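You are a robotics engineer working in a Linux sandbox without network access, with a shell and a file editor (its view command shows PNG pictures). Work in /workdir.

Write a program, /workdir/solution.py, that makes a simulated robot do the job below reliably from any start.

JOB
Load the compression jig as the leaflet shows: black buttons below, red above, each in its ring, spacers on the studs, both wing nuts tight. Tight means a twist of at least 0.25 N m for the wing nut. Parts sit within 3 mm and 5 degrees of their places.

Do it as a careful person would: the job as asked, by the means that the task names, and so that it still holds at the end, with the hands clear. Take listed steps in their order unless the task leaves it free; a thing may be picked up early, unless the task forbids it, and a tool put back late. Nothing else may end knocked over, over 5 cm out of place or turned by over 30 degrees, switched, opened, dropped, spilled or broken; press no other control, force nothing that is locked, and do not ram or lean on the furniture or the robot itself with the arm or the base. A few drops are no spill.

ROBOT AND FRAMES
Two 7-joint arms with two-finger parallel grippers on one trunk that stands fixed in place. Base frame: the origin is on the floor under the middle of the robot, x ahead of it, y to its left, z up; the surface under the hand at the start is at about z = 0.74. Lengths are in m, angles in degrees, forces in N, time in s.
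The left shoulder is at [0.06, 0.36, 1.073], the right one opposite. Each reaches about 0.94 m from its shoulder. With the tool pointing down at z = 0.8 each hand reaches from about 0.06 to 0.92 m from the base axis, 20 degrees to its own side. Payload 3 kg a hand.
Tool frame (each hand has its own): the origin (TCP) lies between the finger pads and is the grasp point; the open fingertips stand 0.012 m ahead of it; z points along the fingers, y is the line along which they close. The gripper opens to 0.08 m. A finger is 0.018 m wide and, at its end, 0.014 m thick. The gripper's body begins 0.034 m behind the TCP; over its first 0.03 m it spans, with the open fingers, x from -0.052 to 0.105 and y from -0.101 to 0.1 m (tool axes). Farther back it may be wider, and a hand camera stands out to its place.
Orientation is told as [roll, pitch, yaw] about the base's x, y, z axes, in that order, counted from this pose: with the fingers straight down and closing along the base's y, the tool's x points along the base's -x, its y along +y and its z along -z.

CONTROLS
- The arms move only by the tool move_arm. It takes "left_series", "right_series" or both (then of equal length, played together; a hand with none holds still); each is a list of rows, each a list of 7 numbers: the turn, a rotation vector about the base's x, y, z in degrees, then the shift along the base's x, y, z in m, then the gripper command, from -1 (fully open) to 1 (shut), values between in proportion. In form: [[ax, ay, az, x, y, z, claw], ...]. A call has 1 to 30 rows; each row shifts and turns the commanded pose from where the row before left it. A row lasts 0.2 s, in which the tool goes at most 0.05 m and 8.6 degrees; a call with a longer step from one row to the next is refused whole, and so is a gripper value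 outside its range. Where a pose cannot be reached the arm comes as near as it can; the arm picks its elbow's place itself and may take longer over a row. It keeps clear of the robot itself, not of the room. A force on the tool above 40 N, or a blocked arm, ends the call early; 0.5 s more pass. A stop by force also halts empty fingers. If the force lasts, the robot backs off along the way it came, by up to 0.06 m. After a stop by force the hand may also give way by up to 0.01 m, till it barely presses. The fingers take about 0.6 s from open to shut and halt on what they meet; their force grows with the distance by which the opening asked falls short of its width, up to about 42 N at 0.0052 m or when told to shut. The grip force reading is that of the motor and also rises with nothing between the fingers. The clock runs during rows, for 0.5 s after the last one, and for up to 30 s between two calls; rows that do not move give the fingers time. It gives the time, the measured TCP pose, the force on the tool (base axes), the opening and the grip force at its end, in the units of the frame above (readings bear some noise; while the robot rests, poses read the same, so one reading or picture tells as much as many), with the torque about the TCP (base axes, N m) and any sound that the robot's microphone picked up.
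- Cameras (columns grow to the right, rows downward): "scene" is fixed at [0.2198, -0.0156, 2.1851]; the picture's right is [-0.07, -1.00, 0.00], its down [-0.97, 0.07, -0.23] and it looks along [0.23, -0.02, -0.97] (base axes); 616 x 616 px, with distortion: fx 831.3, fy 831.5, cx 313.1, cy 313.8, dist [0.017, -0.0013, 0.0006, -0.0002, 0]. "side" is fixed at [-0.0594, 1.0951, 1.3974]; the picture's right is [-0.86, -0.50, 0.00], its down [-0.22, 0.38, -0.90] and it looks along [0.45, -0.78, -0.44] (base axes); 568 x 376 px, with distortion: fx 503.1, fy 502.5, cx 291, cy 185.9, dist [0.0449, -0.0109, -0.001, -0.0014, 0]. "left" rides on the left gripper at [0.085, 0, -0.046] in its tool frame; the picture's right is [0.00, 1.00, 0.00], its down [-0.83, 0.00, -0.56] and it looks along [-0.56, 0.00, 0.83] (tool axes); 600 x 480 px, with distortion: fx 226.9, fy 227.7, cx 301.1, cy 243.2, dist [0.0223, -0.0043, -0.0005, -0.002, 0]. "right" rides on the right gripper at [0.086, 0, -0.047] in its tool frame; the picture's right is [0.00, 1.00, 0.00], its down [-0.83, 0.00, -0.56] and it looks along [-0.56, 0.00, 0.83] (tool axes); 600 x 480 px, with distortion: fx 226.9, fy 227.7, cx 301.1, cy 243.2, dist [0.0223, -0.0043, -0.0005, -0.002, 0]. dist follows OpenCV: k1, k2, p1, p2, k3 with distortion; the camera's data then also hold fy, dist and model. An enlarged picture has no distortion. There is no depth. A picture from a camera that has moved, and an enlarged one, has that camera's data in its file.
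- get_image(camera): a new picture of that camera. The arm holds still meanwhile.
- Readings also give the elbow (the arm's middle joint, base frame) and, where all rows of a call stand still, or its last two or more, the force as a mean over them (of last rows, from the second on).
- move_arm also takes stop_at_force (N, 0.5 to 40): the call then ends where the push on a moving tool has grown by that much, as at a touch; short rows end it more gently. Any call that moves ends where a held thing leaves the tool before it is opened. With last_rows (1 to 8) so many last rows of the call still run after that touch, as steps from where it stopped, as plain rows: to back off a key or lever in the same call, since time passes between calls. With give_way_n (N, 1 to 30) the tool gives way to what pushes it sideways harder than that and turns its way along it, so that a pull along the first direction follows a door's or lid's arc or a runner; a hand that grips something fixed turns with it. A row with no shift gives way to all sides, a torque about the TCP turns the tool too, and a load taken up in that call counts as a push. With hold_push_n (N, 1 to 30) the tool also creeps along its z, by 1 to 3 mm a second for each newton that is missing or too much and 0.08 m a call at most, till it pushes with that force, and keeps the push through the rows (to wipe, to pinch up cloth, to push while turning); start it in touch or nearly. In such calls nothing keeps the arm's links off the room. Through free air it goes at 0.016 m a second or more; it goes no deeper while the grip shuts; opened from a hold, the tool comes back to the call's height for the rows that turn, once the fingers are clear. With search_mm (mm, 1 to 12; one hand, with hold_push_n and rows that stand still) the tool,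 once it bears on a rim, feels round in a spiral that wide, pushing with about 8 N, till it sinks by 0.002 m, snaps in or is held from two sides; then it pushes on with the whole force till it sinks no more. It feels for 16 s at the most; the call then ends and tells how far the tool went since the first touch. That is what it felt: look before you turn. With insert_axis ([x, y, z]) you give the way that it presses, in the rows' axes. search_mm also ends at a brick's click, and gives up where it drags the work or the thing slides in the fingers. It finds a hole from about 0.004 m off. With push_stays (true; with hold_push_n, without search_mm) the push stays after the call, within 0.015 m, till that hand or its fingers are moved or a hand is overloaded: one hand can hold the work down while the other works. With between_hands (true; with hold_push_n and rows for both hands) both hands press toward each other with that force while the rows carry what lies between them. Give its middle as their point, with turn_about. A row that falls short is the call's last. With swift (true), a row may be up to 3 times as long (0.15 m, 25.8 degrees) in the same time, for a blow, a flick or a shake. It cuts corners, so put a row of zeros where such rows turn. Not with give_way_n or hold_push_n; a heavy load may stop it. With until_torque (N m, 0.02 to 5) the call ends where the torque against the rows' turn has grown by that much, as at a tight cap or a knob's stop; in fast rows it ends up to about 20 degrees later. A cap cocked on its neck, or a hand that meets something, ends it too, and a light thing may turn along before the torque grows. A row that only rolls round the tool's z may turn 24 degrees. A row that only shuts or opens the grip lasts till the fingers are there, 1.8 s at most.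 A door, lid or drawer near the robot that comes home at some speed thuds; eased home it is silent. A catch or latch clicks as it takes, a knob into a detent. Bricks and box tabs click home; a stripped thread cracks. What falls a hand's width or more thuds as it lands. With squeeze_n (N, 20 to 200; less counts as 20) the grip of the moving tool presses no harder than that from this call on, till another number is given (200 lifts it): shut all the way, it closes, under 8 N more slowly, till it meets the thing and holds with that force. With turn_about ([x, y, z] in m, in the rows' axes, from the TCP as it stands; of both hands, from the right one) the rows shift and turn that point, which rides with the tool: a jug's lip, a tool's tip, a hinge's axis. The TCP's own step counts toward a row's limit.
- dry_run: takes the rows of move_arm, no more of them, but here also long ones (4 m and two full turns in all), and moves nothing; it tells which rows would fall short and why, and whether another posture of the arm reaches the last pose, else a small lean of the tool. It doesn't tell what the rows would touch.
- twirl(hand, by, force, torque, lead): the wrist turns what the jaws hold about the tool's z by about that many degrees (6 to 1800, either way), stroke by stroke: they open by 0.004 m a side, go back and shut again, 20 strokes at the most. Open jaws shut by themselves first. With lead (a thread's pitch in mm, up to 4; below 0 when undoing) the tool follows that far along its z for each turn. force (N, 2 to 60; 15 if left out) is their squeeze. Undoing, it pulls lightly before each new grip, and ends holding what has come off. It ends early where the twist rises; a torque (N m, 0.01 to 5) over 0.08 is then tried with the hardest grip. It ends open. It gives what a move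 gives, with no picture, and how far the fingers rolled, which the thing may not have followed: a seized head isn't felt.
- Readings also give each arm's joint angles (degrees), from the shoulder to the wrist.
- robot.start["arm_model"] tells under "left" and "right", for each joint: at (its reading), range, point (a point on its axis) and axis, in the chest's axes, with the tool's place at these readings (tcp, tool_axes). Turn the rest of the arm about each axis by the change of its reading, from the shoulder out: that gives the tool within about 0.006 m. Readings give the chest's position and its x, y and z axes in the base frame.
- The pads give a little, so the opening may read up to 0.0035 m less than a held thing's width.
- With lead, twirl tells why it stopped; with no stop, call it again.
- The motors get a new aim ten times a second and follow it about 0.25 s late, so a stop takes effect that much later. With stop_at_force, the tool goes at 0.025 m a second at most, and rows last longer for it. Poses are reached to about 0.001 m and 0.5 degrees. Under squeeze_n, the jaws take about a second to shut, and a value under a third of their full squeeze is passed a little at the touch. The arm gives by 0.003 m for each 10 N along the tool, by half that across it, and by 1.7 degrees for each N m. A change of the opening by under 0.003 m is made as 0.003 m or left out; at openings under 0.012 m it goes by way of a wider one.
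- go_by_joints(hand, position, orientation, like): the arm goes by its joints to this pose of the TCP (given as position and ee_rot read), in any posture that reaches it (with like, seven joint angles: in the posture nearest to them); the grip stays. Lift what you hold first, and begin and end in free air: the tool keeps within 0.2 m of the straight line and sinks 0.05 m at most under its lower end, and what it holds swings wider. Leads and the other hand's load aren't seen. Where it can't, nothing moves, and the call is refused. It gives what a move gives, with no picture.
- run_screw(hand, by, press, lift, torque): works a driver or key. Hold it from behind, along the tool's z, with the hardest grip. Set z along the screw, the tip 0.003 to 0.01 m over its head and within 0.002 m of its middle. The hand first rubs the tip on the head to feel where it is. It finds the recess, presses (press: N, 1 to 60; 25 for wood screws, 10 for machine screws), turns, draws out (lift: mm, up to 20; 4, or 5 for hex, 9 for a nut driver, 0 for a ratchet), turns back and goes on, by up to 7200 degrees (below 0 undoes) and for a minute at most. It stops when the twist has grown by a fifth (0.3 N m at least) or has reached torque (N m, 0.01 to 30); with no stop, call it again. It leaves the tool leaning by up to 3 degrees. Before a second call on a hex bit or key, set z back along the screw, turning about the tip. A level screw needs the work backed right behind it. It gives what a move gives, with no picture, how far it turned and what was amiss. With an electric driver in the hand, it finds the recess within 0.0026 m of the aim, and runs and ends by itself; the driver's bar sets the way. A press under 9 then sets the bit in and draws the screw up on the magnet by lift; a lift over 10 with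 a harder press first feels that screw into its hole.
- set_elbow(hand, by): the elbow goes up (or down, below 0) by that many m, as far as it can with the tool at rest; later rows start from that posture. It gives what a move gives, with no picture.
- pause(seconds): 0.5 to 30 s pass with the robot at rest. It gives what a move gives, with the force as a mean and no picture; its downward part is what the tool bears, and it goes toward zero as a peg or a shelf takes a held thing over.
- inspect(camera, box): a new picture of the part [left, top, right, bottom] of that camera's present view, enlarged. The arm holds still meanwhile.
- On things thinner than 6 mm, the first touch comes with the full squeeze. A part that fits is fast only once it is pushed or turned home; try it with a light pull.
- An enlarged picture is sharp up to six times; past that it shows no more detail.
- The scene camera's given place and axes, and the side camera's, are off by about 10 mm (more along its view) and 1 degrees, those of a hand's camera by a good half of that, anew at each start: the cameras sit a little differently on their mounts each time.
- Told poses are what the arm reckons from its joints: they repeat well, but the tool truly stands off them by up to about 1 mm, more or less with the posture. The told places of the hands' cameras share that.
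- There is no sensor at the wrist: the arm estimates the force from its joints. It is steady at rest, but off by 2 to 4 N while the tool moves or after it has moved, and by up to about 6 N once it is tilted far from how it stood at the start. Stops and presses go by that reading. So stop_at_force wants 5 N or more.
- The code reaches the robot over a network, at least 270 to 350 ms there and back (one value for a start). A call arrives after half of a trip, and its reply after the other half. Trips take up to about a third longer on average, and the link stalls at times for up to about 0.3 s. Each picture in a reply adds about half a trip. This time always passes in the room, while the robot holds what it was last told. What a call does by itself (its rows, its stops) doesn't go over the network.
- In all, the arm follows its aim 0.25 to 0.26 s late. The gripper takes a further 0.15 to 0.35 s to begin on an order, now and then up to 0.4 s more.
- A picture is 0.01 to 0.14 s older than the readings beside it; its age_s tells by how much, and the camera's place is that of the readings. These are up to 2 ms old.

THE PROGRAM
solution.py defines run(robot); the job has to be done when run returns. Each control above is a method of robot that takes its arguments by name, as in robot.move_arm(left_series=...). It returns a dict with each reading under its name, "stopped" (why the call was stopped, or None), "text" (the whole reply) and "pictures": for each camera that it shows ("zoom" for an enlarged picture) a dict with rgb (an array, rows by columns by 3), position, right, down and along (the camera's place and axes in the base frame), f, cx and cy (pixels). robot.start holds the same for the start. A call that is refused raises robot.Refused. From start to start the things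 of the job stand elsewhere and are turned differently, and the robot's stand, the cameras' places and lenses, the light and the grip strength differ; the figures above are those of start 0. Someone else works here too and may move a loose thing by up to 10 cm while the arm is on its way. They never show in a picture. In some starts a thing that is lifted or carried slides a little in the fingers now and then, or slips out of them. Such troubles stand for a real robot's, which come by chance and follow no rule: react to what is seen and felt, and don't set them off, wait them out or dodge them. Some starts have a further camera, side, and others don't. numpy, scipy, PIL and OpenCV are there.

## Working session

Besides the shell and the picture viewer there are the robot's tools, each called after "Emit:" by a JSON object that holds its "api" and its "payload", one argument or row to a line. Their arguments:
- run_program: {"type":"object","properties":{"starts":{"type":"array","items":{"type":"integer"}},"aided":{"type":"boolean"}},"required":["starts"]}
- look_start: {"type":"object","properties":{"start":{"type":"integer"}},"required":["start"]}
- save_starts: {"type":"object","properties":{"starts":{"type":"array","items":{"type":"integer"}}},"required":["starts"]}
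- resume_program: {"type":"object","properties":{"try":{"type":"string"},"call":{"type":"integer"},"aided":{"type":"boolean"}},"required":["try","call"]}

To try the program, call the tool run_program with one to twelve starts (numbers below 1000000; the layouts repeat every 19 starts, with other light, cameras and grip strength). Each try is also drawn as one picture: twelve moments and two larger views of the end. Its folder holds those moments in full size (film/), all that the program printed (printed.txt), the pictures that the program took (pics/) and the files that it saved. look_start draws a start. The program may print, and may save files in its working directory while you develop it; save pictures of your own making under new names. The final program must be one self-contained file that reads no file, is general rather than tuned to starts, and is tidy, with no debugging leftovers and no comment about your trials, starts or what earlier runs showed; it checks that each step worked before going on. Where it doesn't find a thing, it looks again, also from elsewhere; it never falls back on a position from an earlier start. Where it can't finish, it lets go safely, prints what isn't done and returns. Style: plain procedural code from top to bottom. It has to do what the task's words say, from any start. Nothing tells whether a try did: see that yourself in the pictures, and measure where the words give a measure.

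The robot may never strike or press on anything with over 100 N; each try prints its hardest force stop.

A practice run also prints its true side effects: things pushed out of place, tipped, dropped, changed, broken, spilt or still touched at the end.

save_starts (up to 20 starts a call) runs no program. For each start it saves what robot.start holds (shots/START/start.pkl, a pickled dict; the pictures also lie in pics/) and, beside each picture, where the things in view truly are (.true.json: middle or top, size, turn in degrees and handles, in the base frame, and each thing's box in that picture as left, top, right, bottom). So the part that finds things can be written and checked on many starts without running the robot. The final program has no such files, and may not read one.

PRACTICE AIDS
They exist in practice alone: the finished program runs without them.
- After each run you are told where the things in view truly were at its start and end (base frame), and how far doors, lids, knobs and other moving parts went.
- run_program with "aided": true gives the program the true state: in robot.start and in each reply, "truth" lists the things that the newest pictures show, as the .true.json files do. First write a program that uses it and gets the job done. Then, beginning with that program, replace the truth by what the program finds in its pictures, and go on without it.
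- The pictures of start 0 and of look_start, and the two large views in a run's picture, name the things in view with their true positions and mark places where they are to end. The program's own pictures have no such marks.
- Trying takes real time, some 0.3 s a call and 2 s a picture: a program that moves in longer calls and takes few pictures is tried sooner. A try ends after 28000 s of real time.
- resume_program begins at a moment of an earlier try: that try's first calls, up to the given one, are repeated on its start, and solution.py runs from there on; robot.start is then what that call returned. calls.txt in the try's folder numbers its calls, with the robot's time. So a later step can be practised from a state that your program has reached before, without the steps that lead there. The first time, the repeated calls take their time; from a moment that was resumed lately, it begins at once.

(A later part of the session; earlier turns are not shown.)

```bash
        yield SimpleNamespace(stance=stance_for(tool) + [0, 0, 0, roll, 0, 0], hold=chained(inverse(tool), frame), width=width, by_wings=by_wings,
                              cost=abs(tilt) / 20 + abs(roll) / 2 + abs(slope) / 5 + 3 * by_wings + 0.3 * (kind == "nut" and angle % 90 > 0))


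def stance_at_seat(s, hand, seat, grip, thing):
    """The best stance that puts a held part on its seat, or None."""
    goal, best = chained(s.jig, upright(*seat.place)), (np.inf, None)
    if grip.by_wings:
        return None
    points = obstacles(s, thing, goal[0], 0.14)
    flip = np.diag([1, -1, -1]) if grip.hold[1][2, 2] > 0 and seat.kind not in ("nut", *PLATES) else np.eye(3)
    hold = spot(grip.hold, UP * HEIGHT[seat.kind] * (flip[2, 2] < 0)), grip.hold[1] @ flip
    for pose in turned_about(goal, (0, 180) if seat.kind in PLATES else range(0, 360, 15)):
        stance = stance_for(chained(pose, inverse(hold)))
        if seat.kind == "spacer":
            stance[2] = max(stance[2], BENCH + STUD_TOP - 0.0305)
        if np.abs(stance[3:5]).max() > (6 if seat.kind == "nut" else 22):
            return None
        if reachable(s, hand, stance) and reachable(s, hand, at_height(stance, TRAVEL_Z)):
            gap, wrist = clearance(stance, grip.width + 0.009, points), wrist_turn(s, hand, stance)
            along = abs(wrap(stance[5] - heading(s.jig[1][:, 0]), 180))
            cost = crowding(gap) + (abs(wrist - 100) / 30 if seat.kind == "nut" else abs(wrist) / 200 + along / 200)
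            if gap > 0.001 and cost < best[0]:
                best = cost, stance
    return best[1]


def best_grip(s, thing, seat, hands):
    """The cheapest grip that is free of obstacles; one that reaches the seat too comes first."""
    points, options = obstacles(s, thing, thing.pose[0], 0.2), []
    for grip in grips(thing.kind, thing.pose):
        for hand in hands:
            if reachable(s, hand, grip.stance) and reachable(s, hand, grip.stance + np.r_[0.03 * UP, 0, 0, 0]):
                cost = (grip.cost + abs(wrist_turn(s, hand, grip.stance)) / 200 + abs(apart(grip.stance, s.shoulder[hand]) - 0.5)
                        + 0.2 * (hand != s.hand))
                options.append((cost, SimpleNamespace(**vars(grip), hand=hand)))
    best, reaches = (np.inf, None), {}
    for cost, grip in sorted(options, key=lambda option: option[0]):
        if cost >= best[0]:
            break
        gap = clearance(grip.stance, grip.width + 0.012, points)
        if gap > 0.001:
            key = grip.hand, grip.by_wings, round(grip.hold[1][0, 2], 1), round(grip.hold[1][1, 2], 1)
            if key not in reaches:
                reaches[key] = stance_at_seat(s, grip.hand, seat, grip, thing) is not None
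            cost += crowding(gap) + (0 if reaches[key] else 6 + least_lean(thing.kind, grip)[0] / 4)
            if cost < best[0]:
                best = cost, grip
    return best[1]


def least_lean(kind, grip):
    """How nearly upright a held part can be put down, and the tilt of the tool for that."""
    options = []
    for tilt in range(-20, 49, 2):
        angle = lean(chained(tool_pose(np.r_[0, 0, 0, 0, tilt, 0]), grip.hold))
        options.append((angle if kind in ("nut", *PLATES) else min(angle, 180 - angle), tilt))
    return min(options)


def stance_at_bare_place(s, grip, thing, seat):
    """A stance that puts a held part down on the bare bench, where a hand that reaches its seat can take it."""
    hand, here = grip.hand, stance_of(s, grip.hand)
    tilt, goal = least_lean(thing.kind, grip)[1], spot(s.jig, seat.place)
    takers = [other for other in HANDS if spare_reach(s, other, np.r_[goal[:2], BENCH + 0.04, 0, 0, 0]) > 0.003] or HANDS
    size = np.abs(SHAPES[thing.kind].skin).max()
    options = []
    for place in GRID[::10, ::10][s.bare[::10, ::10] > size * 0.6 + 0.015]:
        if any(0.36 < apart(place, s.shoulder[other]) < 0.76 for other in takers):
            options.append((apart(place, here) + 0.3 * apart(place, goal) - 3 * min(s.bare[cell(place)], size + 0.05), place))
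    for _, place in sorted(options, key=lambda option: option[0]):
        points = obstacles(s, thing, place, 0.2)
        for swing in sorted(range(-120, 121, 20), key=lambda angle: abs(angle - wrist_turn(s, hand, here))):
            stance = np.r_[place, 0, 0, tilt, easy_yaw(s, hand, np.r_[place, 0]) + swing]
            skin = spot(chained(tool_pose(stance), grip.hold), SHAPES[thing.kind].skin)
            stance[2] = BENCH + max(-skin[:, 2].min(), finger_drop(tool_pose(stance)[1]) + 0.001)
            room = np.linalg.norm(points[:, None, :2] - skin[::6, :2], axis=2).min(initial=1)
            if (room > 0.025 and min(s.bare[cell(point)] for point in skin[::6]) > 0.015 and reachable(s, hand, stance)
                    and clearance(stance, grip.width + 0.02, points) > 0.008):
                return stance
    raise RuntimeError("there is no room to put a part down")


def holds(s, grip):
    return abs(s.now[grip.hand + "_width"] + 0.0012 - grip.width) < 0.0035


def seen_hold(s, thing, grip):
    """The held part's pose in the tool's frame as the camera sees it, and how well it is confirmed."""
    tool = tool_pose(stance_of(s, grip.hand))
    pose = chained(tool, grip.hold)
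    view = snap(s, grip.hand, spot(pose, SHAPES[thing.kind].skin))
    guesses = [nudged(pose, [0, 0, z, 0, tilt, 0]) for z in (0, -0.003) for tilt in (0, -6, 6)]
    pose, quality = fit([view], thing.kind, guesses, [], [0.003, 0.001, 0.003, 0.7, 5, 3 if thing.kind == "nut" else 0.7], 0.004, 0.001)
    return chained(inverse(tool), pose), quality


def let_go(s, hand, opening):
    set_jaws(s, hand, opening)
    move(s, hand, [within_reach(s, hand, at_height(stance_of(s, hand), stance_of(s, hand)[2] + 0.04))], step=0.03)
    s.grip = None


def pick_up(s, thing, seat):
    """Looks at a part closely and grips it; gives the grip, or None where it was not there or not caught."""
    grip = best_grip(s, thing, seat, HANDS)
    hand = s.hand = grip.hand if grip else min(HANDS, key=lambda name: abs(apart(thing.pose[0], s.shoulder[name]) - 0.5))
    make_way(s, hand)
    s.opening[hand] = 0.08
    travel(s, hand, lookout(s, hand, thing.pose[0], grip.stance[5] if grip else easy_yaw(s, hand, thing.pose[0])))
    if not examine(s, hand, thing):
        s.blanks.append((thing.kind, thing.pose[0]))
        s.loose.remove(thing)
        survey(s)
        return None
    grip = best_grip(s, thing, seat, HANDS)
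    if grip is None:
        raise RuntimeError(f"a part ({thing.kind}) lies where no hand can take it")
    if grip.hand != hand:
        s.hand = grip.hand
        return None
    s.opening[hand] = grip.width + 0.012
    above = at_height(grip.stance, grip.stance[2] + 0.025)
    if travel(s, hand, above) or settle(s, hand, above) or move(s, hand, [grip.stance], stop_at_force=10):
        let_go(s, hand, s.opening[hand])
        return None
    settle(s, hand, grip.stance)
    aimed, reached = tool_pose(grip.stance), tool_pose(stance_of(s, hand))
    grip.hold = grip.hold[0] + (aimed[0] - reached[0]) @ reached[1] * [1, 0, 1], grip.hold[1]
    set_jaws(s, hand, 0.0)
    if not holds(s, grip):
        let_go(s, hand, grip.width + 0.016)
        return None
    s.grip = grip
    grip.first_seen = seen_hold(s, thing, grip)[0]
    return grip


def follow_slide(s, thing, grip):
    """Corrects the hold by how far the part has slid since it was gripped; tells whether it was seen well."""
    seen, quality = seen_hold(s, thing, grip)
    slide = chained(seen, inverse(grip.first_seen))
    moved = chained(slide, grip.hold)
    if np.linalg.norm(moved[0] - grip.hold[0]) > 0.0008 or Rotation.from_matrix(slide[1]).magnitude() > np.radians(2):
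        grip.hold, grip.first_seen = moved, seen
    return quality > 0.35


def put_down(s, thing, seat, grip):
    """Puts a held part on a bare place, from where it can be taken anew."""
    stance = stance_at_bare_place(s, grip, thing, seat)
    if travel(s, grip.hand, at_height(stance, stance[2] + 0.012)) or not holds(s, grip):
        return False
    move(s, grip.hand, [stance], stop_at_force=8)
    pose = chained(tool_pose(stance_of(s, grip.hand)), grip.hold)
    thing.pose = upright(*spot(pose, UP * HEIGHT[thing.kind] / 2)[:2], BENCH, heading(pose[1][:, 0]))
    let_go(s, grip.hand, grip.width + 0.02)
    return True


def carry_to_seat(s, thing, seat, grip):
    """Brings a held part over its seat and looks at both; gives the stance that seats it, or None."""
    hand = grip.hand
    stance = stance_at_seat(s, hand, seat, grip, thing)
    if stance is None:
        return None
    over = at_height(stance, TRAVEL_Z)
    if thing.kind in PLATES:
        over[:3] += 0.075 * s.jig[1][:, 1] * np.sign((s.shoulder[hand] - s.jig[0]) @ s.jig[1][:, 1])
    if travel(s, hand, within_reach(s, hand, over)) or not holds(s, grip) or not follow_slide(s, thing, grip):
        return None
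    held = [(thing.kind, chained(tool_pose(stance_of(s, hand)), grip.hold))]
    if not place_jig(s, [snap(s, hand, spot(s.jig, SHAPES["jig"].skin))], held=held):
        return None
    return stance_at_seat(s, hand, seat, grip, thing)


def lower_onto_seat(s, seat, grip, stance):
    """Lowers a held part gently, over the studs if it has holes; tells whether it got down."""
    hand, depth = grip.hand, stance[2] - seat.place[2] - BENCH
    if seat.kind == "spacer":
        depth = grip.hold[0][2]
    above = at_height(stance, stance[2] + 0.015 if seat.kind in BUTTONS else BENCH + STUD_TOP + depth + 0.004)
    if travel(s, hand, above) or settle(s, hand, above) or not holds(s, grip):
        return False
    goal = at_height(stance, stance[2] - 0.0005)
    lowest = stance[2] + (0.0095 if seat.kind == "nut" else 0.003)
    for _ in range(3):
        move(s, hand, [goal], stop_at_force=8)
        if stance_of(s, hand)[2] < lowest or seat.kind in BUTTONS or not holds(s, grip):
            break
        play(s, hand, [np.zeros(6)] * 2, hold_push_n=6, search_mm=3)
        goal[:2] = stance_of(s, hand)[:2]
    return holds(s, grip) and stance_of(s, hand)[2] < lowest


def bring(s, thing, seat):
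    """Takes a part to its seat, or else nearer to it; tells whether it is seated."""
    grip = pick_up(s, thing, seat)
    if grip is None:
        return False
    stance = carry_to_seat(s, thing, seat, grip)
    if stance is not None and lower_onto_seat(s, seat, grip, stance):
        s.loose.remove(thing)
        seat.filled = upright(*seat.place)
        if seat.kind == "nut":
            start_nut(s, seat, grip)
        let_go(s, grip.hand, grip.width + 0.009)
        return True
    if not holds(s, grip) or not put_down(s, thing, seat, grip):
        let_go(s, grip.hand, grip.width + 0.009)
        survey(s)
    return False
E
cat > src/h_nuts.py <<'E'


# ---------------------------------------------------------------- wing nuts

PITCH = 0.00125


def spin(s, hand, axis, by, pace, **options):
    """Turns the tool clockwise about an upright axis, sinking with the thread."""
    count = int(np.ceil(by / pace))
    offset = (stance_of(s, hand)[:3] - axis) * [1, 1, 0]
    path = np.round([turn([0, 0, -angle]) @ offset - offset - UP * PITCH * angle / 360 for angle in np.linspace(0, by, count + 1)], 4)
    return play(s, hand, [np.r_[0, 0, -by / count, shift] for shift in np.diff(path, axis=0)], **options)


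def start_nut(s, seat, grip):
    here = stance_of(s, grip.hand)
    spin(s, grip.hand, spot(tool_pose(here), grip.hold[0]), min(wrist_turn(s, grip.hand, here) + 135, 220), 7.5, until_torque=0.7)


def nut_hand(s, seats):
    """The hand that stands most at ease over these seats."""
    return max(HANDS, key=lambda hand: min(spare_reach(s, hand, np.r_[spot(s.jig, seat.place) + 0.014 * UP, 0, 0, 0]) for seat in seats))


def see_nut(s, hand, seat, yaw):
    """Looks at the jig and at the nut on a stud; tells whether both were seen."""
    for side in (yaw, yaw - 90):
        travel(s, hand, lookout(s, hand, spot(s.jig, seat.place), side, BENCH + 0.125))
        view = snap(s, hand, spot(s.jig, SHAPES["jig"].skin))
        if not place_jig(s, [view]):
            continue
        guess = chained(s.jig, upright(*seat.place[:2], seat.filled[0][2], heading(seat.filled[1][:, 0])))
        guesses = [nudged(guess, [0, 0, z, 0, 0, angle]) for z in (0, -0.002, 0.002) for angle in range(0, 180, 10)]
        screens = solids_of([("jig", s.jig)] + [part for part in stacked(s) if part[0] == "top"])
        pose, quality = fit([view], "nut", guesses, screens, [0.0002, 0.0002, 0.003, 0.5, 0.5, 6], 0, 0.001)
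        if quality > 0.45:
            seat.filled = chained(inverse(s.jig), pose)
            return True
    return False


def stroke(s, hand, seat, by, pace, torque):
    """Turns a nut once. Gives how far it went on the stud, how far it dragged the jig and whether the twist stopped it."""
    before, jig_before = heading(seat.filled[1][:, 0]), heading(s.jig[1][:, 0])
    axis = spot(s.jig, np.r_[seat.place[:2], max(seat.filled[0][2], seat.place[2] + 0.001)])
    easy = easy_yaw(s, hand, axis)
    wrist = wrap(before + jig_before - 15 - easy - 45, 180) + 45
    by = min(by, wrist + 140)
    stance = np.r_[axis + 0.0145 * UP, 0, 0, easy + wrist]
    s.opening[hand] = 0.032
    if move(s, hand, [at_height(stance, BENCH + 0.105)]) or move(s, hand, [stance], stop_at_force=10) or settle(s, hand, stance):
        let_go(s, hand, 0.032)
        return (0, 0, False) if see_nut(s, hand, seat, stance[5]) else None
    set_jaws(s, hand, 0.0)
    stopped = spin(s, hand, axis, by, pace, until_torque=torque)
    turned = wrist - wrist_turn(s, hand, stance_of(s, hand))
    let_go(s, hand, 0.032)
    if not see_nut(s, hand, seat, easy + wrap(wrist - turned + 15 - 45, 180) + 45):
        return None
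    dragged = wrap(jig_before - heading(s.jig[1][:, 0]))
    advance = turned - 40 + wrap(before - heading(seat.filled[1][:, 0]) - turned + 40, 180)
    return advance, dragged, bool(stopped)


def run_nut_down(s, seat):
    """Spins a nut down to the top plate; tells whether it got there."""
    hand = s.hand if spare_reach(s, s.hand, np.r_[spot(s.jig, seat.place) + 0.014 * UP, 0, 0, 0]) > 0 else nut_hand(s, [seat])
    make_way(s, hand)
    seat.filled = upright(*seat.place[:2], seat.place[2] + 0.006)
    if not see_nut(s, hand, seat, easy_yaw(s, hand, s.jig[0]) + 45):
        return False
    for _ in range(30):
        if seat.filled[0][2] < seat.place[2] + 0.001:
            return True
        if stroke(s, hand, seat, 180, 20, 0.7) is None:
            return False
    return False


def tighten(s):
    """Tightens the nuts by turns, till each in turn only drags the jig along."""
    nuts = [seat for seat in s.seats if seat.kind == "nut"]
    tight = 0
    for seat in nuts * 20:
        hand = nut_hand(s, nuts)
        if spare_reach(s, hand, np.r_[spot(s.jig, seat.place) + 0.014 * UP, 0, 0, 0]) < 0:
            hand = nut_hand(s, [seat])
        make_way(s, hand)
        if not see_nut(s, hand, seat, easy_yaw(s, hand, s.jig[0]) + 45):
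            raise RuntimeError("a wing nut is not seen on its stud")
        result = stroke(s, hand, seat, 90, 6, 0.75)
        if result and result[2]:
            result = stroke(s, hand, seat, 34, 4, 1.2)
        tight = tight + 1 if result and result[0] < 12 and result[1] > 1 else 0
        if tight == 2:
            return
    raise RuntimeError("the wing nuts did not come tight")
E
cat > src/i_run.py <<'E'


# ---------------------------------------------------------------- the job

def leaflet_seats():
    """The parts' places on the jig, in the leaflet's order."""
    seats, z = [], BASE_TOP
    for button, plate in zip(BUTTONS, PLATES):
        seats += [("spacer", x, z) for x in STUDS] + [(button, x, z) for x in RINGS] + [(plate, 0.0, z + HEIGHT[button])]
        z += HEIGHT[button] + HEIGHT[plate]
    seats += [("nut", x, z) for x in STUDS]
    return [SimpleNamespace(kind=kind, place=np.array([x, 0.0, z]), filled=None) for kind, x, z in seats]


def set_up(robot):
    start = robot.start
    s = SimpleNamespace(robot=robot, now=start, seats=leaflet_seats(), loose=[], blanks=[], jig=None, grip=None, hand=HANDS[0],
                        opening={}, shoulder={}, told_mount={}, mount_error={}, lens={}, rng=np.random.default_rng(0))
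    for hand in HANDS:
        picture = start["pictures"][hand]
        s.opening[hand], s.mount_error[hand] = 0.08, np.zeros(6)
        s.shoulder[hand] = np.array(start["chest position"]) + start["arm_model"][hand]["point"][0]
        s.told_mount[hand] = chained(inverse(tool_pose(stance_of(s, hand))), told_camera(picture))
        s.lens[hand] = as_view(s, hand, picture)
    return s


def load_jig(s):
    """Fills the seats in their order, checking the stack after each part."""
    for _ in range(6 * len(s.seats)):
        seat = next((seat for seat in s.seats if not seat.filled), None)
        if seat is None:
            return
        parts = [thing for thing in s.loose if thing.kind == seat.kind]
        if not parts:
            survey(s)
            continue
        thing = min(parts, key=lambda part: apart(part.pose[0], spot(s.jig, seat.place)))
        if not bring(s, thing, seat):
            continue
        if seat.kind != "nut":
            check_stack(s, s.hand)
        elif not run_nut_down(s, seat):
            seat.filled = None
            survey(s)
    raise RuntimeError("too many attempts failed")


def run(robot):
    s = set_up(robot)
    try:
        get_bearings(s)
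        load_jig(s)
        tighten(s)
        print("The jig is loaded and both wing nuts are tight.")
    except (RuntimeError, robot.Refused) as trouble:
        missing = [seat.kind for seat in s.seats if not seat.filled]
        print(f"Not done: {trouble}. Parts not in place: {', '.join(missing) or 'none'}. The wing nuts are not tight.")
    for hand in HANDS:
        park(s, hand)
E
cat > dev/debug.py <<'E'


# ======== dev-only logging wrapper
import pickle, time, traceback, functools
_L = open('log.txt', 'w'); _V = []; _D = SimpleNamespace(depth=0, calls=0, truth=None, s=None)
def _f(x):
    if isinstance(x, tuple) and len(x) == 2 and isinstance(x[1], np.ndarray) and x[1].shape == (3, 3):
        e = Rotation.from_matrix(x[1]).as_euler('xyz', degrees=True)
        return '<%.1f %.1f %.1f|%.1f %.1f %.1f>' % (*(x[0] * 1e3), *e)
    if isinstance(x, np.ndarray) and x.shape == (6,): return '[%.1f %.1f %.1f|%.1f %.1f %.1f]' % (*(x[:3] * 1e3), *x[3:])
    if isinstance(x, np.ndarray): return str(np.round(x, 4).tolist()) if x.size < 5 else '#'
    if isinstance(x, (float, np.floating)): return '%.3g' % x
    if isinstance(x, SimpleNamespace):
        d = vars(x)
        if 'robot' in d: return ''
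        if 'rgb' in d: return 'v%d' % d.get('n', -1)
        if 'place' in d: return 'seat(%s %.0f %s)' % (x.kind, x.place[0] * 1e3, _f(x.filled))
        if 'hold' in d: return 'grip(%s %s hold %s)' % (x.hand, _f(x.stance), _f(x.hold))
        if 'pose' in d: return '%s%s' % (x.kind, _f(x.pose))
    if isinstance(x, (list, tuple)): return '(' + ' '.join(_f(y) for y in x) + ')' if len(x) < 5 else '(%s ..%d)' % (_f(x[0]), len(x))
    if isinstance(x, dict): return ' '.join('%s=%s' % (k, _f(v)) for k, v in x.items())
    return str(x)
def _log(t): _L.write('  ' * _D.depth + t + '\n'); _L.flush()
def _wrap(name, pre):
    fn = globals()[name]
    def w(*a, **k):
        head = name + ' ' + ' '.join(_f(x) for x in (a[:3] if name == 'fit' else a)) + ' ' + _f(k)
        if pre: _log('%s @%d' % (head, _D.calls)); _D.depth += 1
        try: r = fn(*a, **k)
        finally: _D.depth -= pre
        s = _D.s; extra = ''
        if name in ('move', 'spin', 'set_jaws') or (name == 'play' and 'search_mm' in k):
            h = a[1]; extra = ' at %s w%.1f F%s M%s' % (_f(stance_of(s, h)), s.now[h + '_width'] * 1e3, s.now[h + '_ft_force'], s.now[h + '_moment'][2])
            if name == 'move':
                off = a[2][-1] - stance_of(s, h); head = 'move %s %s %s' % (h[0], _f(a[2][-1]), _f(k))
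                extra = ' off %.1f %.1f %.1f|%.1f' % (*(off[:3] * 1e3), np.abs(wrap(off[3:])).max()) + (extra if r or k.get('stop_at_force') else '')
                drift = wrap(SIDE[h] * wrist_turn(s, h, stance_of(s, h)) - 45 - s.now[h + '_joint angles'][6])
                if abs(drift) > 30: extra += ' DRIFT %.0f %s' % (drift, s.now[h + '_joint angles'])
                if np.linalg.norm(off[:3]) > 0.006 and not r: extra += ' SHORT ' + s.now['text'][:300].replace('\n', ' ')
            if name == 'play': head = 'search'; extra += s.now['text'][:300].replace('\n', ' ')
        elif name == 'play': return r
        if name == 'fit' and _D.truth:
            c = spot(r[0], [0, 0, HEIGHT.get(a[1], 0.073) / 2]); nm = {'jig': 'com', 'black': 'rub', 'red': 'rub', 'nut': 'win'}.get(a[1], a[1][:3])
            ts = [t for t in _D.truth if t['name'].startswith(nm)]
            if ts:
                t = min(ts, key=lambda t: np.linalg.norm(c - t['centre'])); extra = ' vs truth %s tilt %s yaw %s' % (np.round((c - t['centre']) * 1e3, 1), t.get('tilt'), t.get('yaw'))
        if name == 'take_stock': extra = ' jig %s loose %s' % (_f(s.jig), ' '.join('%s(%.0f %.0f)' % (t.kind, *(t.pose[0][:2] * 1e3)) for t in s.loose))
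        if name == 'calibrate': extra = ' mount ' + _f(s.mount_error[a[1]])
        if name == 'check_seat': extra = ' ' + _f(a[2])
        _log(('' if pre else head) + '-> ' + (name + ' ' if pre else '') + _f(r) + extra)
        return r
    globals()[name] = w
_order, _as_view, _set_up, _run = order, as_view, set_up, run
def order(s, name, **k):
    _D.calls += 1
    r = _order(s, name, **k)
    if r.get('truth') and name in ('get_image', 'inspect'): _D.truth = r['truth']
    if r.get('sound') or 'thud' in r.get('text', '') or 'crack' in r.get('text', ''): _log('SOUND ' + str(r.get('sound') or r['text'][-200:]))
    return r
def as_view(s, hand, picture):
    v = _as_view(s, hand, picture); v.n = len(_V)
    _V.append(dict(picture, rgb=cv2.imencode('.jpg', picture['rgb'], [cv2.IMWRITE_JPEG_QUALITY, 97, cv2.IMWRITE_JPEG_SAMPLING_FACTOR, cv2.IMWRITE_JPEG_SAMPLING_FACTOR_444])[1], hand=hand, truth=_D.truth, mount=s.mount_error[hand], call=_D.calls,
                   jig=s.jig, filled=[x.filled for x in s.seats], loose=[(t.kind, t.pose) for t in s.loose], read={k: x for k, x in s.now.items() if k not in ('pictures', 'text', 'truth', 'arm_model')}))
    return v
def set_up(robot):
    _D.s = _set_up(robot); return _D.s
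for _n in 'fit move spin play set_jaws take_stock best_grip stance_at_bare_place colour_agrees'.split():
    if _n in globals(): _wrap(_n, 0)
for _n in 'calibrate survey examine check_stack check_seat pick_up follow_slide put_down carry_to_seat lower_onto_seat bring see_nut stroke run_nut_down tighten search_jig find_lost'.split():
    if _n in globals(): _wrap(_n, 1)
def run(robot):
    t0 = time.time()
    try: _run(robot)
    except Exception:
        _log(traceback.format_exc()); print(traceback.format_exc()[-300:])
    _log('END sim %.0f s, real %.0f s, %d calls' % (_D.s.now['clock'], time.time() - t0, _D.calls))
    pickle.dump(_V, open('log.pkl', 'wb'))
E
cat > dev/build.py <<'E'
import sys,glob
t=''.join(open(f).read() for f in sorted(glob.glob('/workdir/src/[a-y]_*.py')))
for a in sys.argv[1:]: t+=open('/workdir/dev/%s.py'%('debug' if a=='dev' else a)).read()
compile(t,'solution.py','exec'); open('/workdir/solution.py','w').write(t); print(t.count('\n'),'lines')
E
python3 - <<'E'
import pickle
s=pickle.load(open('/workdir/shots/0/start.pkl','rb')); print(type(s['arm_model']['left']), str(s['arm_model']['left'])[:400])
E
cat > dev/t5.py <<'E'
exec(open('/workdir/dev/env.py').read())
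import time
M=pickle.load(open('dev/mounts.pkl','rb'))
for st in (1,2,5,6,7,13):
    s=set_up(SimpleNamespace(start=pickle.load(open(f'/workdir/shots/{st}/start.pkl','rb'))))
    L=[l for l in load(f'/workdir/runs/013_start{st}/log.pkl') if l['tag']=='survey']
    T={(t['name'],tuple(t['centre'])):t for l in L for t in l['truth']}.values()
    def err(k,p): return min((round(apart(p[0],t['centre'])*1e3) for t in T if KIND.get(t['name'])==k.replace('red','black')))
    t0=time.time(); R=ringed_things([view_of(s,l) for l in L]); t1=time.time()
    s.mount_error={h:M[st,h] for h in HANDS}; s.jig=R['jig']
    take_stock(s,[view_of(s,l) for l in L]); t2=time.time()
    print(st,{k:err(k,p) for k,p in R.items()},err('jig',s.jig),[(t.kind,err(t.kind,t.pose)) for t in s.loose],len(s.clutter),'%.1f %.1f s'%(t1-t0,t2-t1))
    for t in s.loose:
        t0=time.time(); seat=[x for x in s.seats if x.kind==t.kind][0]; g=best_grip(s,t,seat,HANDS)
        d=stance_at_seat(s,g.hand,seat,g,t) if g else None
        if d is None or time.time()-t0>1: print('   ',t.kind,t.pose[0],g and (g.hand,g.stance.round(2)),g and stance_at_bare_place(s,g,t,seat).round(2),'%.1f s'%(time.time()-t0))
E
python3 dev/t5.py
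```

```text
<class 'dict'> {'at': [-0.44, -9.05, 4.3, 131.97, 0.75, 57.13, 3.4], 'range': [[-164.0, 164.0], [-99.0, 99.0], [-164.0, 164.0], [6.0, 174.0], [-164.0, 164.0], [-33.0, 179.0], [-209.0, 119.0]], 'point': [[0.06, 0.36, 0.0], [0.06, 0.36, 0.0], [0.0103, 0.3596, 0.3121], [0.0916, 0.3541, 0.325], [0.458, 0.3314, 0.1854], [0.458, 0.3314, 0.1854], [0.5457, 0.3263, 0.0783]], 'axis': [[0.0, 0.0, -1.0], [-0.0078, 1.0, 0.0]
1 {'middle': 5, 'jig': 2} 2 [('middle', 1), ('black', 1), ('black', 1), ('black', 2), ('red', 1), ('red', 1), ('red', 2), ('spacer', 3), ('spacer', 1), ('spacer', 1), ('spacer', 0), ('nut', 8), ('nut', 1)] 5066 1.7 2.3 s
    red [0.858 0.054 0.74 ] ('left', array([   0.86,    0.05,    0.76,    0.  ,   30.  , -165.  ])) [ 0.62  0.14  0.76  0.   30.   13.56] 0.1 s
    nut [ 0.828 -0.1    0.74 ] ('right', array([  0.83,  -0.1 ,   0.76,   0.  , -10.  ,   0.  ])) [  0.5   -0.46   0.76   0.   -10.    12.2 ] 0.1 s
2 {'middle': 8, 'jig': 12} 1 [('middle', 1), ('top', 2), ('black', 1), ('black', 2), ('black', 1), ('red', 1), ('red', 1), ('red', 2), ('spacer', 3), ('spacer', 1), ('spacer', 1), ('spacer', 3), ('nut', 3), ('nut', 6)] 1939 1.7 2.5 s
    spacer [0.88 0.13 0.74] ('left', array([   0.88,    0.13,    0.76,    0.  ,   30.  , -165.  ])) [ 0.58  0.12  0.76  0.   30.   -9.78] 0.1 s
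5 {'jig': 1, 'middle': 6} 1 [('middle', 2), ('top', 3), ('black', 2), ('black', 3), ('black', 1), ('red', 1), ('red', 3), ('red', 1), ('spacer', 3), ('spacer', 1), ('spacer', 2), ('spacer', 3), ('nut', 4), ('nut', 6)] 3183 1.8 2.5 s
    nut [ 0.844 -0.13   0.74 ] ('right', array([  0.84,  -0.13,   0.76,   0.  , -10.  ,   0.  ])) [  0.44  -0.48   0.76   0.   -10.     7.47] 0.1 s
6 {'middle': 8, 'jig': 8} 1 [('middle', 1), ('top', 2), ('black', 1), ('black', 3), ('black', 0), ('red', 1), ('red', 1), ('red', 0), ('spacer', 2), ('spacer', 2), ('spacer', 1), ('spacer', 1), ('nut', 6), ('nut', 8)] 6796 1.8 2.5 s
7 {'jig': 8, 'middle': 8} 0 [('middle', 0), ('top', 1), ('black', 1), ('black', 1), ('black', 0), ('red', 1), ('red', 0), ('red', 1), ('spacer', 1), ('spacer', 1), ('spacer', 1), ('spacer', 1), ('nut', 4), ('nut', 6)] 2958 1.5 2.4 s
    spacer [0.864 0.04  0.74 ] ('left', array([   0.86,    0.04,    0.76,    0.  ,   30.  , -180.  ])) [ 0.6  -0.02  0.76  0.   30.   -0.13] 0.1 s
13 {'jig': 3, 'middle': 4} 1 [('middle', 1), ('top', 1), ('black', 1), ('black', 1), ('black', 0), ('red', 1), ('red', 0), ('red', 1), ('spacer', 0), ('spacer', 1), ('spacer', 1), ('spacer', 0), ('nut', 2), ('nut', 6)] 6930 1.9 2.8 s
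```

```bash
cd /workdir && python3 dev/build.py dev
```

```text
1352 lines
```

Emit:
{"api": "run_program", "payload": {
  "starts": [3,1],
  "aided": true
}}

```text
start 3: the program ran to its end; ended at 162 s after 82 calls; force stops 0; side effects: cs spacer00 is still touched; picture: runs/014_start3/film.png
truly, at the start (base frame, m): compression jig middle [0.505, -0.008, 0.776], turned 10.0 degrees; spacer ring middle [0.688, 0.057, 0.745], turned 95.0 degrees; spacer ring middle [0.652, 0.431, 0.745], turned -94.0 degrees; rubber button middle [0.485, 0.087, 0.746], turned -164.0 degrees; rubber button middle [0.538, -0.341, 0.746], turned 172.0 degrees; rubber button middle [0.376, -0.159, 0.746], turned -152.0 degrees; middle plate middle [0.548, 0.183, 0.758], turned -89.0 degrees; spacer ring middle [0.396, 0.386, 0.745], turned -49.0 degrees; spacer ring middle [0.492, 0.349, 0.745], turned -35.0 degrees; rubber button middle [0.607, -0.163, 0.746], turned -5.0 degrees; rubber button middle [0.602, -0.385, 0.746], turned -102.0 degrees; rubber button middle [0.519, -0.487, 0.746], turned 159.0 degrees; top plate middle [0.628, 0.185, 0.758], turned -89.0 degrees; wing nut middle [0.671, -0.176, 0.75], turned 0.0 degrees; wing nut middle [0.496, -0.171, 0.75], turned -128.0 degrees; plate rest middle [0.588, 0.184, 0.747], turned -89.0 degrees
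truly, at the end (base frame, m): compression jig middle [0.505, -0.008, 0.776], turned 10.0 degrees; spacer ring middle [0.439, -0.021, 0.773], turned 116.0 degrees; spacer ring middle [0.652, 0.431, 0.745], turned -94.0 degrees; rubber button middle [0.485, 0.087, 0.746], turned -164.0 degrees; rubber button middle [0.538, -0.341, 0.746], turned 172.0 degrees; rubber button middle [0.376, -0.159, 0.746], turned -152.0 degrees; middle plate middle [0.548, 0.183, 0.758], turned -89.0 degrees; spacer ring middle [0.396, 0.386, 0.745], turned -49.0 degrees; spacer ring middle [0.492, 0.349, 0.745], turned -35.0 degrees; rubber button middle [0.607, -0.163, 0.746], turned -5.0 degrees; rubber button middle [0.602, -0.385, 0.746], turned -102.0 degrees; rubber button middle [0.519, -0.487, 0.746], turned 159.0 degrees; top plate middle [0.628, 0.185, 0.758], turned -89.0 degrees; wing nut middle [0.671, -0.176, 0.75], turned 0.0 degrees; wing nut middle [0.496, -0.171, 0.75], turned -128.0 degrees; plate rest middle [0.588, 0.184, 0.747], turned -89.0 degrees
^^^^^^^^^^^^^
  File "solution.py", line 1304, in w
    try: r = fn(*a, **k)
             ~~^^^^^^^^^
  File "solution.py", line 1108, in bring
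    s.loose.remove(thing)
    ~~~~~~~~~~~~~~^^^^^^^
ValueError: The truth value of an array with more than one element is ambiguous. Use a.any() or a.all()

start 1: the program ran to its end; ended at 117 s after 54 calls; force stops 0; side effects: cs spacer01 is still touched; picture: runs/014_start1/film.png
truly, at the start (base frame, m): compression jig middle [0.642, 0.038, 0.776], turned -1.0 degrees; spacer ring middle [0.768, 0.348, 0.745], turned 55.0 degrees; spacer ring middle [0.685, 0.293, 0.745], turned -141.0 degrees; rubber button middle [0.735, -0.187, 0.746], turned 22.0 degrees; rubber button middle [0.712, -0.131, 0.746], turned 56.0 degrees; rubber button middle [0.724, -0.464, 0.746], turned -52.0 degrees; middle plate middle [0.768, 0.211, 0.758], turned -106.0 degrees; spacer ring middle [0.878, 0.436, 0.745], turned 120.0 degrees; spacer ring middle [0.612, 0.355, 0.745], turned -124.0 degrees; rubber button middle [0.64, -0.278, 0.746], turned -111.0 degrees; rubber button middle [0.768, -0.097, 0.746], turned -54.0 degrees; rubber button middle [0.859, 0.055, 0.746], turned -73.0 degrees; top plate middle [0.844, 0.189, 0.758], turned -106.0 degrees; wing nut middle [0.84, -0.333, 0.75], turned 64.0 degrees; wing nut middle [0.834, -0.106, 0.75], turned -15.0 degrees; plate rest middle [0.806, 0.2, 0.747], turned -106.0 degrees
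truly, at the end (base frame, m): compression jig middle [0.642, 0.038, 0.776], turned -1.0 degrees; spacer ring middle [0.768, 0.348, 0.745], turned 55.0 degrees; spacer ring middle [0.576, 0.039, 0.773], turned -113.0 degrees; rubber button middle [0.735, -0.187, 0.746], turned 22.0 degrees; rubber button middle [0.712, -0.131, 0.746], turned 56.0 degrees; rubber button middle [0.724, -0.464, 0.746], turned -52.0 degrees; middle plate middle [0.768, 0.211, 0.758], turned -106.0 degrees; spacer ring middle [0.878, 0.436, 0.745], turned 120.0 degrees; spacer ring middle [0.612, 0.355, 0.745], turned -124.0 degrees; rubber button middle [0.64, -0.278, 0.746], turned -111.0 degrees; rubber button middle [0.768, -0.097, 0.746], turned -54.0 degrees; rubber button middle [0.859, 0.055, 0.746], turned -73.0 degrees; top plate middle [0.844, 0.189, 0.758], turned -106.0 degrees; wing nut middle [0.84, -0.333, 0.75], turned 64.0 degrees; wing nut middle [0.834, -0.106, 0.75], turned -15.0 degrees; plate rest middle [0.806, 0.2, 0.747], turned -106.0 degrees
^^^^^^^^^^^^^
  File "solution.py", line 1304, in w
    try: r = fn(*a, **k)
             ~~^^^^^^^^^
  File "solution.py", line 1108, in bring
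    s.loose.remove(thing)
    ~~~~~~~~~~~~~~^^^^^^^
ValueError: The truth value of an array with more than one element is ambiguous. Use a.any() or a.all()
```

```bash
cd /workdir && wc -l src/*.py && cut -c1-210 runs/014_start3/log.txt | grep -v "^fit (v[0-9]*) \(jig\|middle\)" | sed -n '1,200p' | grep -v "^  File\|^    [a-z~^]*[~^]" | tail -n +9 | head -90
```

```text
   21 src/a_head.py
  147 src/b_arm.py
  136 src/c_shapes.py
  178 src/d_fit.py
  131 src/e_find.py
  242 src/f_look.py
  262 src/g_handle.py
   98 src/h_nuts.py
   60 src/i_run.py
 1275 total
calibrate  left jig <512.0 -8.0 740.0|0.0 0.0 9.0>  @14
  move l [530.9 15.3 875.0|0.0 0.0 -201.2] -> None off -0.5 0.1 -0.2|0.3
  fit (v8) jig (<512.0 -8.0 740.0|0.0 0.0 9.0> ..9) -> (<496.3 -6.9 741.0|-0.0 -0.0 10.8> 0.901) vs truth [-8.7  1.2  1.5] tilt 0 yaw 10.0
  move l [493.1 -31.3 875.0|0.0 0.0 232.9] -> None off 0.1 -0.3 0.4|0.3
  fit (v9) jig (<512.0 -8.0 740.0|0.0 0.0 9.0> ..9) -> (<500.1 -15.5 741.6|0.1 0.3 10.5> 0.841) vs truth [-4.8 -7.6  2.1] tilt 0 yaw 10.0
  move l [530.9 15.3 875.0|0.0 0.0 -41.2] -> None off 0.3 0.3 -0.5|0.5
  fit (v10) jig (<512.0 -8.0 740.0|0.0 0.0 9.0> ..9) -> (<511.0 -13.2 741.8|-0.1 0.0 10.8> 0.924) vs truth [ 5.9 -5.1  2.3] tilt 0 yaw 10.0
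  move l [493.1 -31.3 875.0|0.0 0.0 32.9] -> None off 0.1 0.7 0.6|0.2
  fit (v11) jig (<512.0 -8.0 740.0|0.0 0.0 9.0> ..9) -> (<510.1 -3.4 741.5|-0.2 0.1 10.6> 0.919) vs truth [5.1 4.7 2. ] tilt 0 yaw 10.0
-> calibrate True mount [-0.9 -8.2 -3.4|-0.2 -0.1 0.2]
calibrate  right jig <512.0 -8.0 740.0|0.0 0.0 9.0>  @22
  move l [360.0 600.0 1050.0|0.0 0.0 -6.3] -> None off 0.7 -1.1 0.4|0.2
  move r [493.6 15.7 875.0|0.0 0.0 -34.1] -> None off 0.4 0.3 -0.4|0.1
  fit (v12) jig (<512.0 -8.0 740.0|0.0 0.0 9.0> ..9) -> (<510.2 -8.6 740.1|-0.4 -1.0 10.3> 0.848) vs truth [ 4.5 -0.5  0.6] tilt 0 yaw 10.0
  move r [530.4 -31.7 875.0|0.0 0.0 39.9] -> None off -0.6 -0.2 0.4|0.1
  fit (v13) jig (<512.0 -8.0 740.0|0.0 0.0 9.0> ..9) -> (<507.0 -3.4 740.6|0.7 -0.8 9.9> 0.875) vs truth [1.6 4.1 1.1] tilt 0 yaw 10.0
  move r [493.6 15.7 875.0|0.0 0.0 125.9] -> None off -0.6 0.2 -0.5|0.2
  fit (v14) jig (<512.0 -8.0 740.0|0.0 0.0 9.0> ..9) -> (<500.7 -6.2 740.2|0.6 0.7 10.1> 0.781) vs truth [-3.8  1.4  0.7] tilt 0 yaw 10.0
  move r [530.4 -31.7 875.0|0.0 0.0 199.9] -> None off 0.3 -0.5 0.0|0.3
  fit (v15) jig (<512.0 -8.0 740.0|0.0 0.0 9.0> ..9) -> (<502.3 -11.8 740.1|-0.5 1.1 10.0> 0.858) vs truth [-2.1 -3.4  0.6] tilt 0 yaw 10.0
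-> calibrate True mount [-2.3 -0.8 -1.8|0.8 0.0 -0.4]
fit (v4 v7) jig (<512.0 -8.0 740.0|0.0 0.0 9.0> <512.0 -8.0 740.0|0.0 0.0 6.0> <512.0 -8.0 740.0|0.0 0.0 12.0>) -> (<504.1 -8.4 740.0|-0.0 0.0 10.4> 0.819) vs truth [-0.9 -0.4  0.5] tilt 0 yaw 10.0
fit (v4 v7) middle (<504.0 -10.0 754.0|0.0 0.0 9.0> <504.0 -10.0 740.0|0.0 0.0 9.0>) -> (<508.3 2.5 754.0|-0.0 0.0 10.7> 0.483) vs truth [ -39.7 -180.5   -0. ] tilt 0 yaw -89.0
fit (v7 v6) middle (<548.0 186.0 754.0|0.0 0.0 90.0> <548.0 186.0 740.0|0.0 0.0 90.0>) -> (<545.8 183.0 754.0|0.0 -0.0 91.2> 0.972) vs truth [-2.2 -0.  -0. ] tilt 0 yaw -89.0
fit (v4 v7) middle (<506.0 -10.0 754.0|0.0 0.0 9.0> <506.0 -10.0 740.0|0.0 0.0 9.0>) -> (<512.0 -16.9 754.0|0.0 -0.0 10.7> 0.475) vs truth [ -36.  -199.9   -0. ] tilt 0 yaw -89.0
fit (v7 v4) middle (<944.0 50.0 754.0|0.0 0.0 33.0> <944.0 50.0 740.0|0.0 0.0 33.0>) -> (<957.4 32.1 754.0|-0.0 0.0 31.6> 0.281) vs truth [ 409.4 -150.9    0. ] tilt 0 yaw -89.0
fit (v4 v7) middle (<506.0 -8.0 754.0|0.0 0.0 9.0> <506.0 -8.0 740.0|0.0 0.0 9.0>) -> (<508.3 2.5 754.0|-0.0 0.0 10.7> 0.486) vs truth [ -39.7 -180.5   -0. ] tilt 0 yaw -89.0
fit (v7 v6) middle (<548.0 184.0 754.0|0.0 0.0 90.0> <548.0 184.0 740.0|0.0 0.0 90.0>) -> (<545.8 183.0 754.0|0.0 -0.0 91.2> 0.972) vs truth [-2.2 -0.  -0. ] tilt 0 yaw -89.0
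fit (v7 v4) middle (<502.0 -6.0 754.0|0.0 0.0 9.0> <502.0 -6.0 740.0|0.0 0.0 9.0>) -> (<508.3 2.4 754.0|-0.0 0.0 10.7> 0.482) vs truth [ -39.7 -180.6   -0. ] tilt 0 yaw -89.0
fit (v7 v6) middle (<548.0 182.0 754.0|0.0 0.0 90.0> <548.0 182.0 740.0|0.0 0.0 90.0>) -> (<545.8 183.0 754.0|0.0 -0.0 91.2> 0.972) vs truth [-2.2 -0.  -0. ] tilt 0 yaw -89.0
fit (v7 v6) middle (<546.0 182.0 754.0|0.0 0.0 90.0> <546.0 182.0 740.0|0.0 0.0 90.0>) -> (<545.8 183.0 754.0|0.0 -0.0 91.2> 0.972) vs truth [-2.2 -0.  -0. ] tilt 0 yaw -89.0
fit (v7 v4) middle (<504.0 -6.0 754.0|0.0 0.0 9.0> <504.0 -6.0 740.0|0.0 0.0 9.0>) -> (<508.3 2.4 754.0|-0.0 0.0 10.6> 0.482) vs truth [ -39.7 -180.6   -0. ] tilt 0 yaw -89.0
fit (v4 v7) middle (<504.0 -8.0 754.0|0.0 0.0 9.0> <504.0 -8.0 740.0|0.0 0.0 9.0>) -> (<508.3 2.5 754.0|-0.0 0.0 10.7> 0.483) vs truth [ -39.7 -180.5   -0. ] tilt 0 yaw -89.0
fit (v7 v6) middle (<546.0 184.0 754.0|0.0 0.0 90.0> <546.0 184.0 740.0|0.0 0.0 90.0>) -> (<545.8 183.0 754.0|0.0 -0.0 91.2> 0.972) vs truth [-2.2 -0.  -0. ] tilt 0 yaw -89.0
fit (v7 v6) top (<628.0 184.1 754.0|0.0 0.0 91.3> <628.0 184.1 740.0|0.0 0.0 91.3>) -> (<625.7 184.7 754.0|-0.0 -0.0 91.3> 0.905) vs truth [-2.3 -0.3 -0. ] tilt 0 yaw -89.0
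take_stock  (v2 ..6) -> None jig <504.1 -8.4 740.0|0.0 0.0 10.4> loose middle(546 183) top(626 185) black(376 -158) black(538 -340) black(484 88) red(518 -486) red(602 -384) red(606 -162) spacer(394 384) spacer
bring  spacer<686.0 56.0 740.0|0.0 0.0 0.0> seat(spacer -66 None)  @31
  pick_up  spacer<686.0 56.0 740.0|0.0 0.0 0.0> seat(spacer -66 None)  @31
    best_grip  spacer<686.0 56.0 740.0|0.0 0.0 0.0> seat(spacer -66 None) (right left) -> grip(right [686.0 56.0 754.0|0.0 0.0 75.0] hold <0.0 0.0 14.0|180.0 0.0 180.0>)
    move r [686.0 56.0 855.0|0.0 0.0 -285.0] -> None off 0.1 0.7 0.1|0.2
    examine  right spacer<686.0 56.0 740.0|0.0 0.0 0.0>  @32
      fit (v16) spacer (<686.0 56.0 740.0|0.0 0.0 0.0>) -> (<688.0 56.9 740.0|-0.0 -0.0 0.0> 0.726) vs truth [-0.  -0.1 -0.3] tilt 0 yaw 95.0
      colour_agrees v16 spacer <688.0 56.9 740.0|-0.0 -0.0 0.0> (#) -> True
    -> examine True
    best_grip  spacer<688.0 56.9 740.0|-0.0 -0.0 0.0> seat(spacer -66 None) (right left) -> grip(right [688.0 56.9 754.0|-0.0 -0.0 75.0] hold <0.0 0.0 14.0|180.0 -0.0 180.0>)
    move r [688.0 56.9 779.0|-0.0 -0.0 75.0] -> None off 0.7 -0.3 -0.0|0.3
    move r [688.0 56.9 779.0|-0.0 -0.0 75.0] step=0.02-> None off -0.7 0.1 -0.5|0.2
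    move r [688.0 56.9 779.0|-0.0 -0.0 75.0] step=0.02-> None off 0.6 -0.4 0.8|0.5
    move r [688.0 56.9 779.0|-0.0 -0.0 75.0] step=0.02-> None off -0.5 -0.1 -0.4|0.2
    move r [688.0 56.9 754.0|-0.0 -0.0 75.0] stop_at_force=10-> None off -0.1 0.8 0.3|0.2 at [688.1 56.1 753.7|0.0 -0.2 75.1] w33.5 F[0.5, 0.5, 0.2] M0.3
    move r [688.0 56.9 754.0|-0.0 -0.0 75.0] step=0.02-> None off 0.5 -0.5 0.5|0.3
    move r [688.0 56.9 754.0|-0.0 -0.0 75.0] step=0.02-> None off -0.6 -0.2 -0.8|0.2
    move r [688.0 56.9 754.0|-0.0 -0.0 75.0] step=0.02-> None off 0.4 0.6 -0.0|0.2
    set_jaws  right 0 -> 0.0208 at [687.7 56.9 754.0|0.0 0.1 75.0] w20.8 F[0.5, 0.2, 0.2] M0.21
    fit (v17) spacer (<687.9 57.5 740.0|0.0 0.1 75.0> ..6) -> (<688.8 61.3 737.7|-0.0 -1.7 75.0> 0.832) vs truth [ 0.7  4.2 -2.6] tilt 0 yaw 94.0
  -> pick_up grip(right [688.0 56.9 754.0|-0.0 -0.0 75.0] hold <-0.6 0.0 14.0|180.0 -0.0 180.0>)
  carry_to_seat  spacer<688.0 56.9 740.0|-0.0 -0.0 0.0> seat(spacer -66 None) grip(right [688.0 56.9 754.0|-0.0 -0.0 75.0] hold <-0.6 0.0 14.0|180.0 -0.0 180.0>)  @43
    move r [438.6 -21.1 855.0|0.0 -0.0 85.4] -> None off 0.1 0.8 0.6|0.2
    follow_slide  spacer<688.0 56.9 740.0|-0.0 -0.0 0.0> grip(right [688.0 56.9 754.0|-0.0 -0.0 75.0] hold <-0.6 0.0 14.0|180.0 -0.0 180.0>)  @44
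      fit (v18) spacer (<438.5 -21.2 840.4|0.2 -0.1 85.3> ..6) -> (<438.7 -21.4 840.6|0.2 2.3 85.3> 0.82) vs truth [-0.3  0.8 -0.7] tilt 0 yaw 104.0
    -> follow_slide True
    fit (v19) jig (<504.1 -8.4 740.0|0.0 0.0 10.4> <504.1 -8.4 740.0|0.0 0.0 7.4> <504.1 -8.4 740.0|0.0 0.0 13.4>) -> (<505.3 -8.0 740.0|0.0 0.0 10.3> 0.811) vs truth [ 0.3 -0.   0.5] tilt 0 yaw 10.0
  -> carry_to_seat [441.5 -18.1 782.5|-0.1 -4.2 40.3]
  lower_onto_seat  seat(spacer -66 None) grip(right [688.0 56.9 754.0|-0.0 -0.0 75.0] hold <3.2 -0.3 11.2|-179.9 -4.2 180.0>) [441.5 -18.1 782.5|-0.1 -4.2 40.3]  @46
    move r [441.5 -18.1 828.2|-0.1 -4.2 40.3] -> None off 0.5 -0.3 -0.7|0.2
    move r [441.5 -18.1 828.2|-0.1 -4.2 40.3] step=0.02-> None off -0.7 0.0 0.5|0.3
    move r [441.5 -18.1 828.2|-0.1 -4.2 40.3] step=0.02-> None off 0.0 -0.1 -0.2|0.3
    move r [441.5 -18.1 828.2|-0.1 -4.2 40.3] step=0.02-> None off 0.2 -0.2 -0.3|0.3
    move r [441.5 -18.1 782.0|-0.1 -4.2 40.3] stop_at_force=8-> stopped in row 1 (right hand): the force on the tool changed by as much as was asked; the commanded pose now lies on the row's line, as far along 
    search-> stopped in row 2 (right hand): it sank and bears again, or is held from two sides; the commanded pose is now the measured one at [439.1 -20.4 816.4|-0.3 -4.7 40.6] w20.8 F[0.4, 1.2, 0.3] M0.22clock
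    move r [439.1 -20.4 782.0|-0.1 -4.2 40.3] stop_at_force=8-> stopped in row 1 (right hand): the force on the tool changed by as much as was asked; the commanded pose now lies on the row's line, as far along 
    search-> stopped in row 2 (right hand): it sank and bears again, or is held from two sides; the commanded pose is now the measured one at [439.1 -20.6 807.0|-0.4 -5.1 40.6] w20.8 F[1.3, -0.8, 1.3] M0.26cloc
    move r [439.1 -20.6 782.0|-0.1 -4.2 40.3] stop_at_force=8-> stopped in row 1 (right hand): the force on the tool changed by as much as was asked; the commanded pose now lies on the row's line, as far along 
    search-> stopped in row 2 (right hand): it sank and bears again, or is held from two sides; the commanded pose is now the measured one at [439.0 -20.8 798.5|-0.4 -5.1 40.6] w20.8 F[1.6, 0.0, -0.7] M0.14cloc
  -> lower_onto_seat False
  put_down  spacer<688.0 56.9 740.0|-0.0 -0.0 0.0> seat(spacer -66 None) grip(right [688.0 56.9 754.0|-0.0 -0.0 75.0] hold <3.2 -0.3 11.2|-179.9 -4.2 180.0>)  @56
    stance_at_bare_place  grip(right [688.0 56.9 754.0|-0.0 -0.0 75.0] hold <3.2 -0.3 11.2|-179.9 -4.2 180.0>) spacer<688.0 56.9 740.0|-0.0 -0.0 0.0> seat(spacer -66 None) -> [360.0 -60.0 753.6|0.0 -4.0 50.0]
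    move r [360.0 -60.0 765.6|0.0 -4.0 50.0] -> None off 0.2 -0.2 -0.1|0.2 DRIFT -32 [22.4, 23.3, 13.8, 148.6, -42.4, 6.3, 27.1]
    move r [360.0 -60.0 753.6|0.0 -4.0 50.0] stop_at_force=8-> stopped in row 2 (right hand): the force on the tool changed by as much as was asked; the commanded pose now lies on the row's line, as far along a
    set_jaws  right 0.042 -> 0.0418 at [360.3 -59.9 754.2|-0.2 -3.7 49.9] w41.8 F[0.1, -0.5, 0.3] M0.23
    move r [360.3 -59.9 794.2|-0.2 -3.7 49.9] step=0.03-> None off -0.5 0.1 -0.1|0.1
  -> put_down True
-> bring False
bring  spacer<358.9 -62.0 740.0|0.0 0.0 49.9> seat(spacer -66 None)  @60
  pick_up  spacer<358.9 -62.0 740.0|0.0 0.0 49.9> seat(spacer -66 None)  @60
    best_grip  spacer<358.9 -62.0 740.0|0.0 0.0 49.9> seat(spacer -66 None) (right left) -> grip(right [358.9 -62.0 754.0|0.0 0.0 79.9] hold <0.0 0.0 14.0|180.0 0.0 180.0>)
    move r [358.9 -62.0 855.0|0.0 0.0 79.9] -> None off 0.4 0.2 -0.2|0.1
    examine  right spacer<358.9 -62.0 740.0|0.0 0.0 49.9>  @61
      fit (v20) spacer (<358.9 -62.0 740.0|0.0 0.0 49.9>) -> (<361.8 -58.1 740.0|-0.0 0.0 49.9> 0.786) vs truth [ 0.8 -0.1 -0.3] tilt 0 yaw 65.0
      colour_agrees v20 spacer <361.8 -58.1 740.0|-0.0 0.0 49.9> (#) -> True
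```

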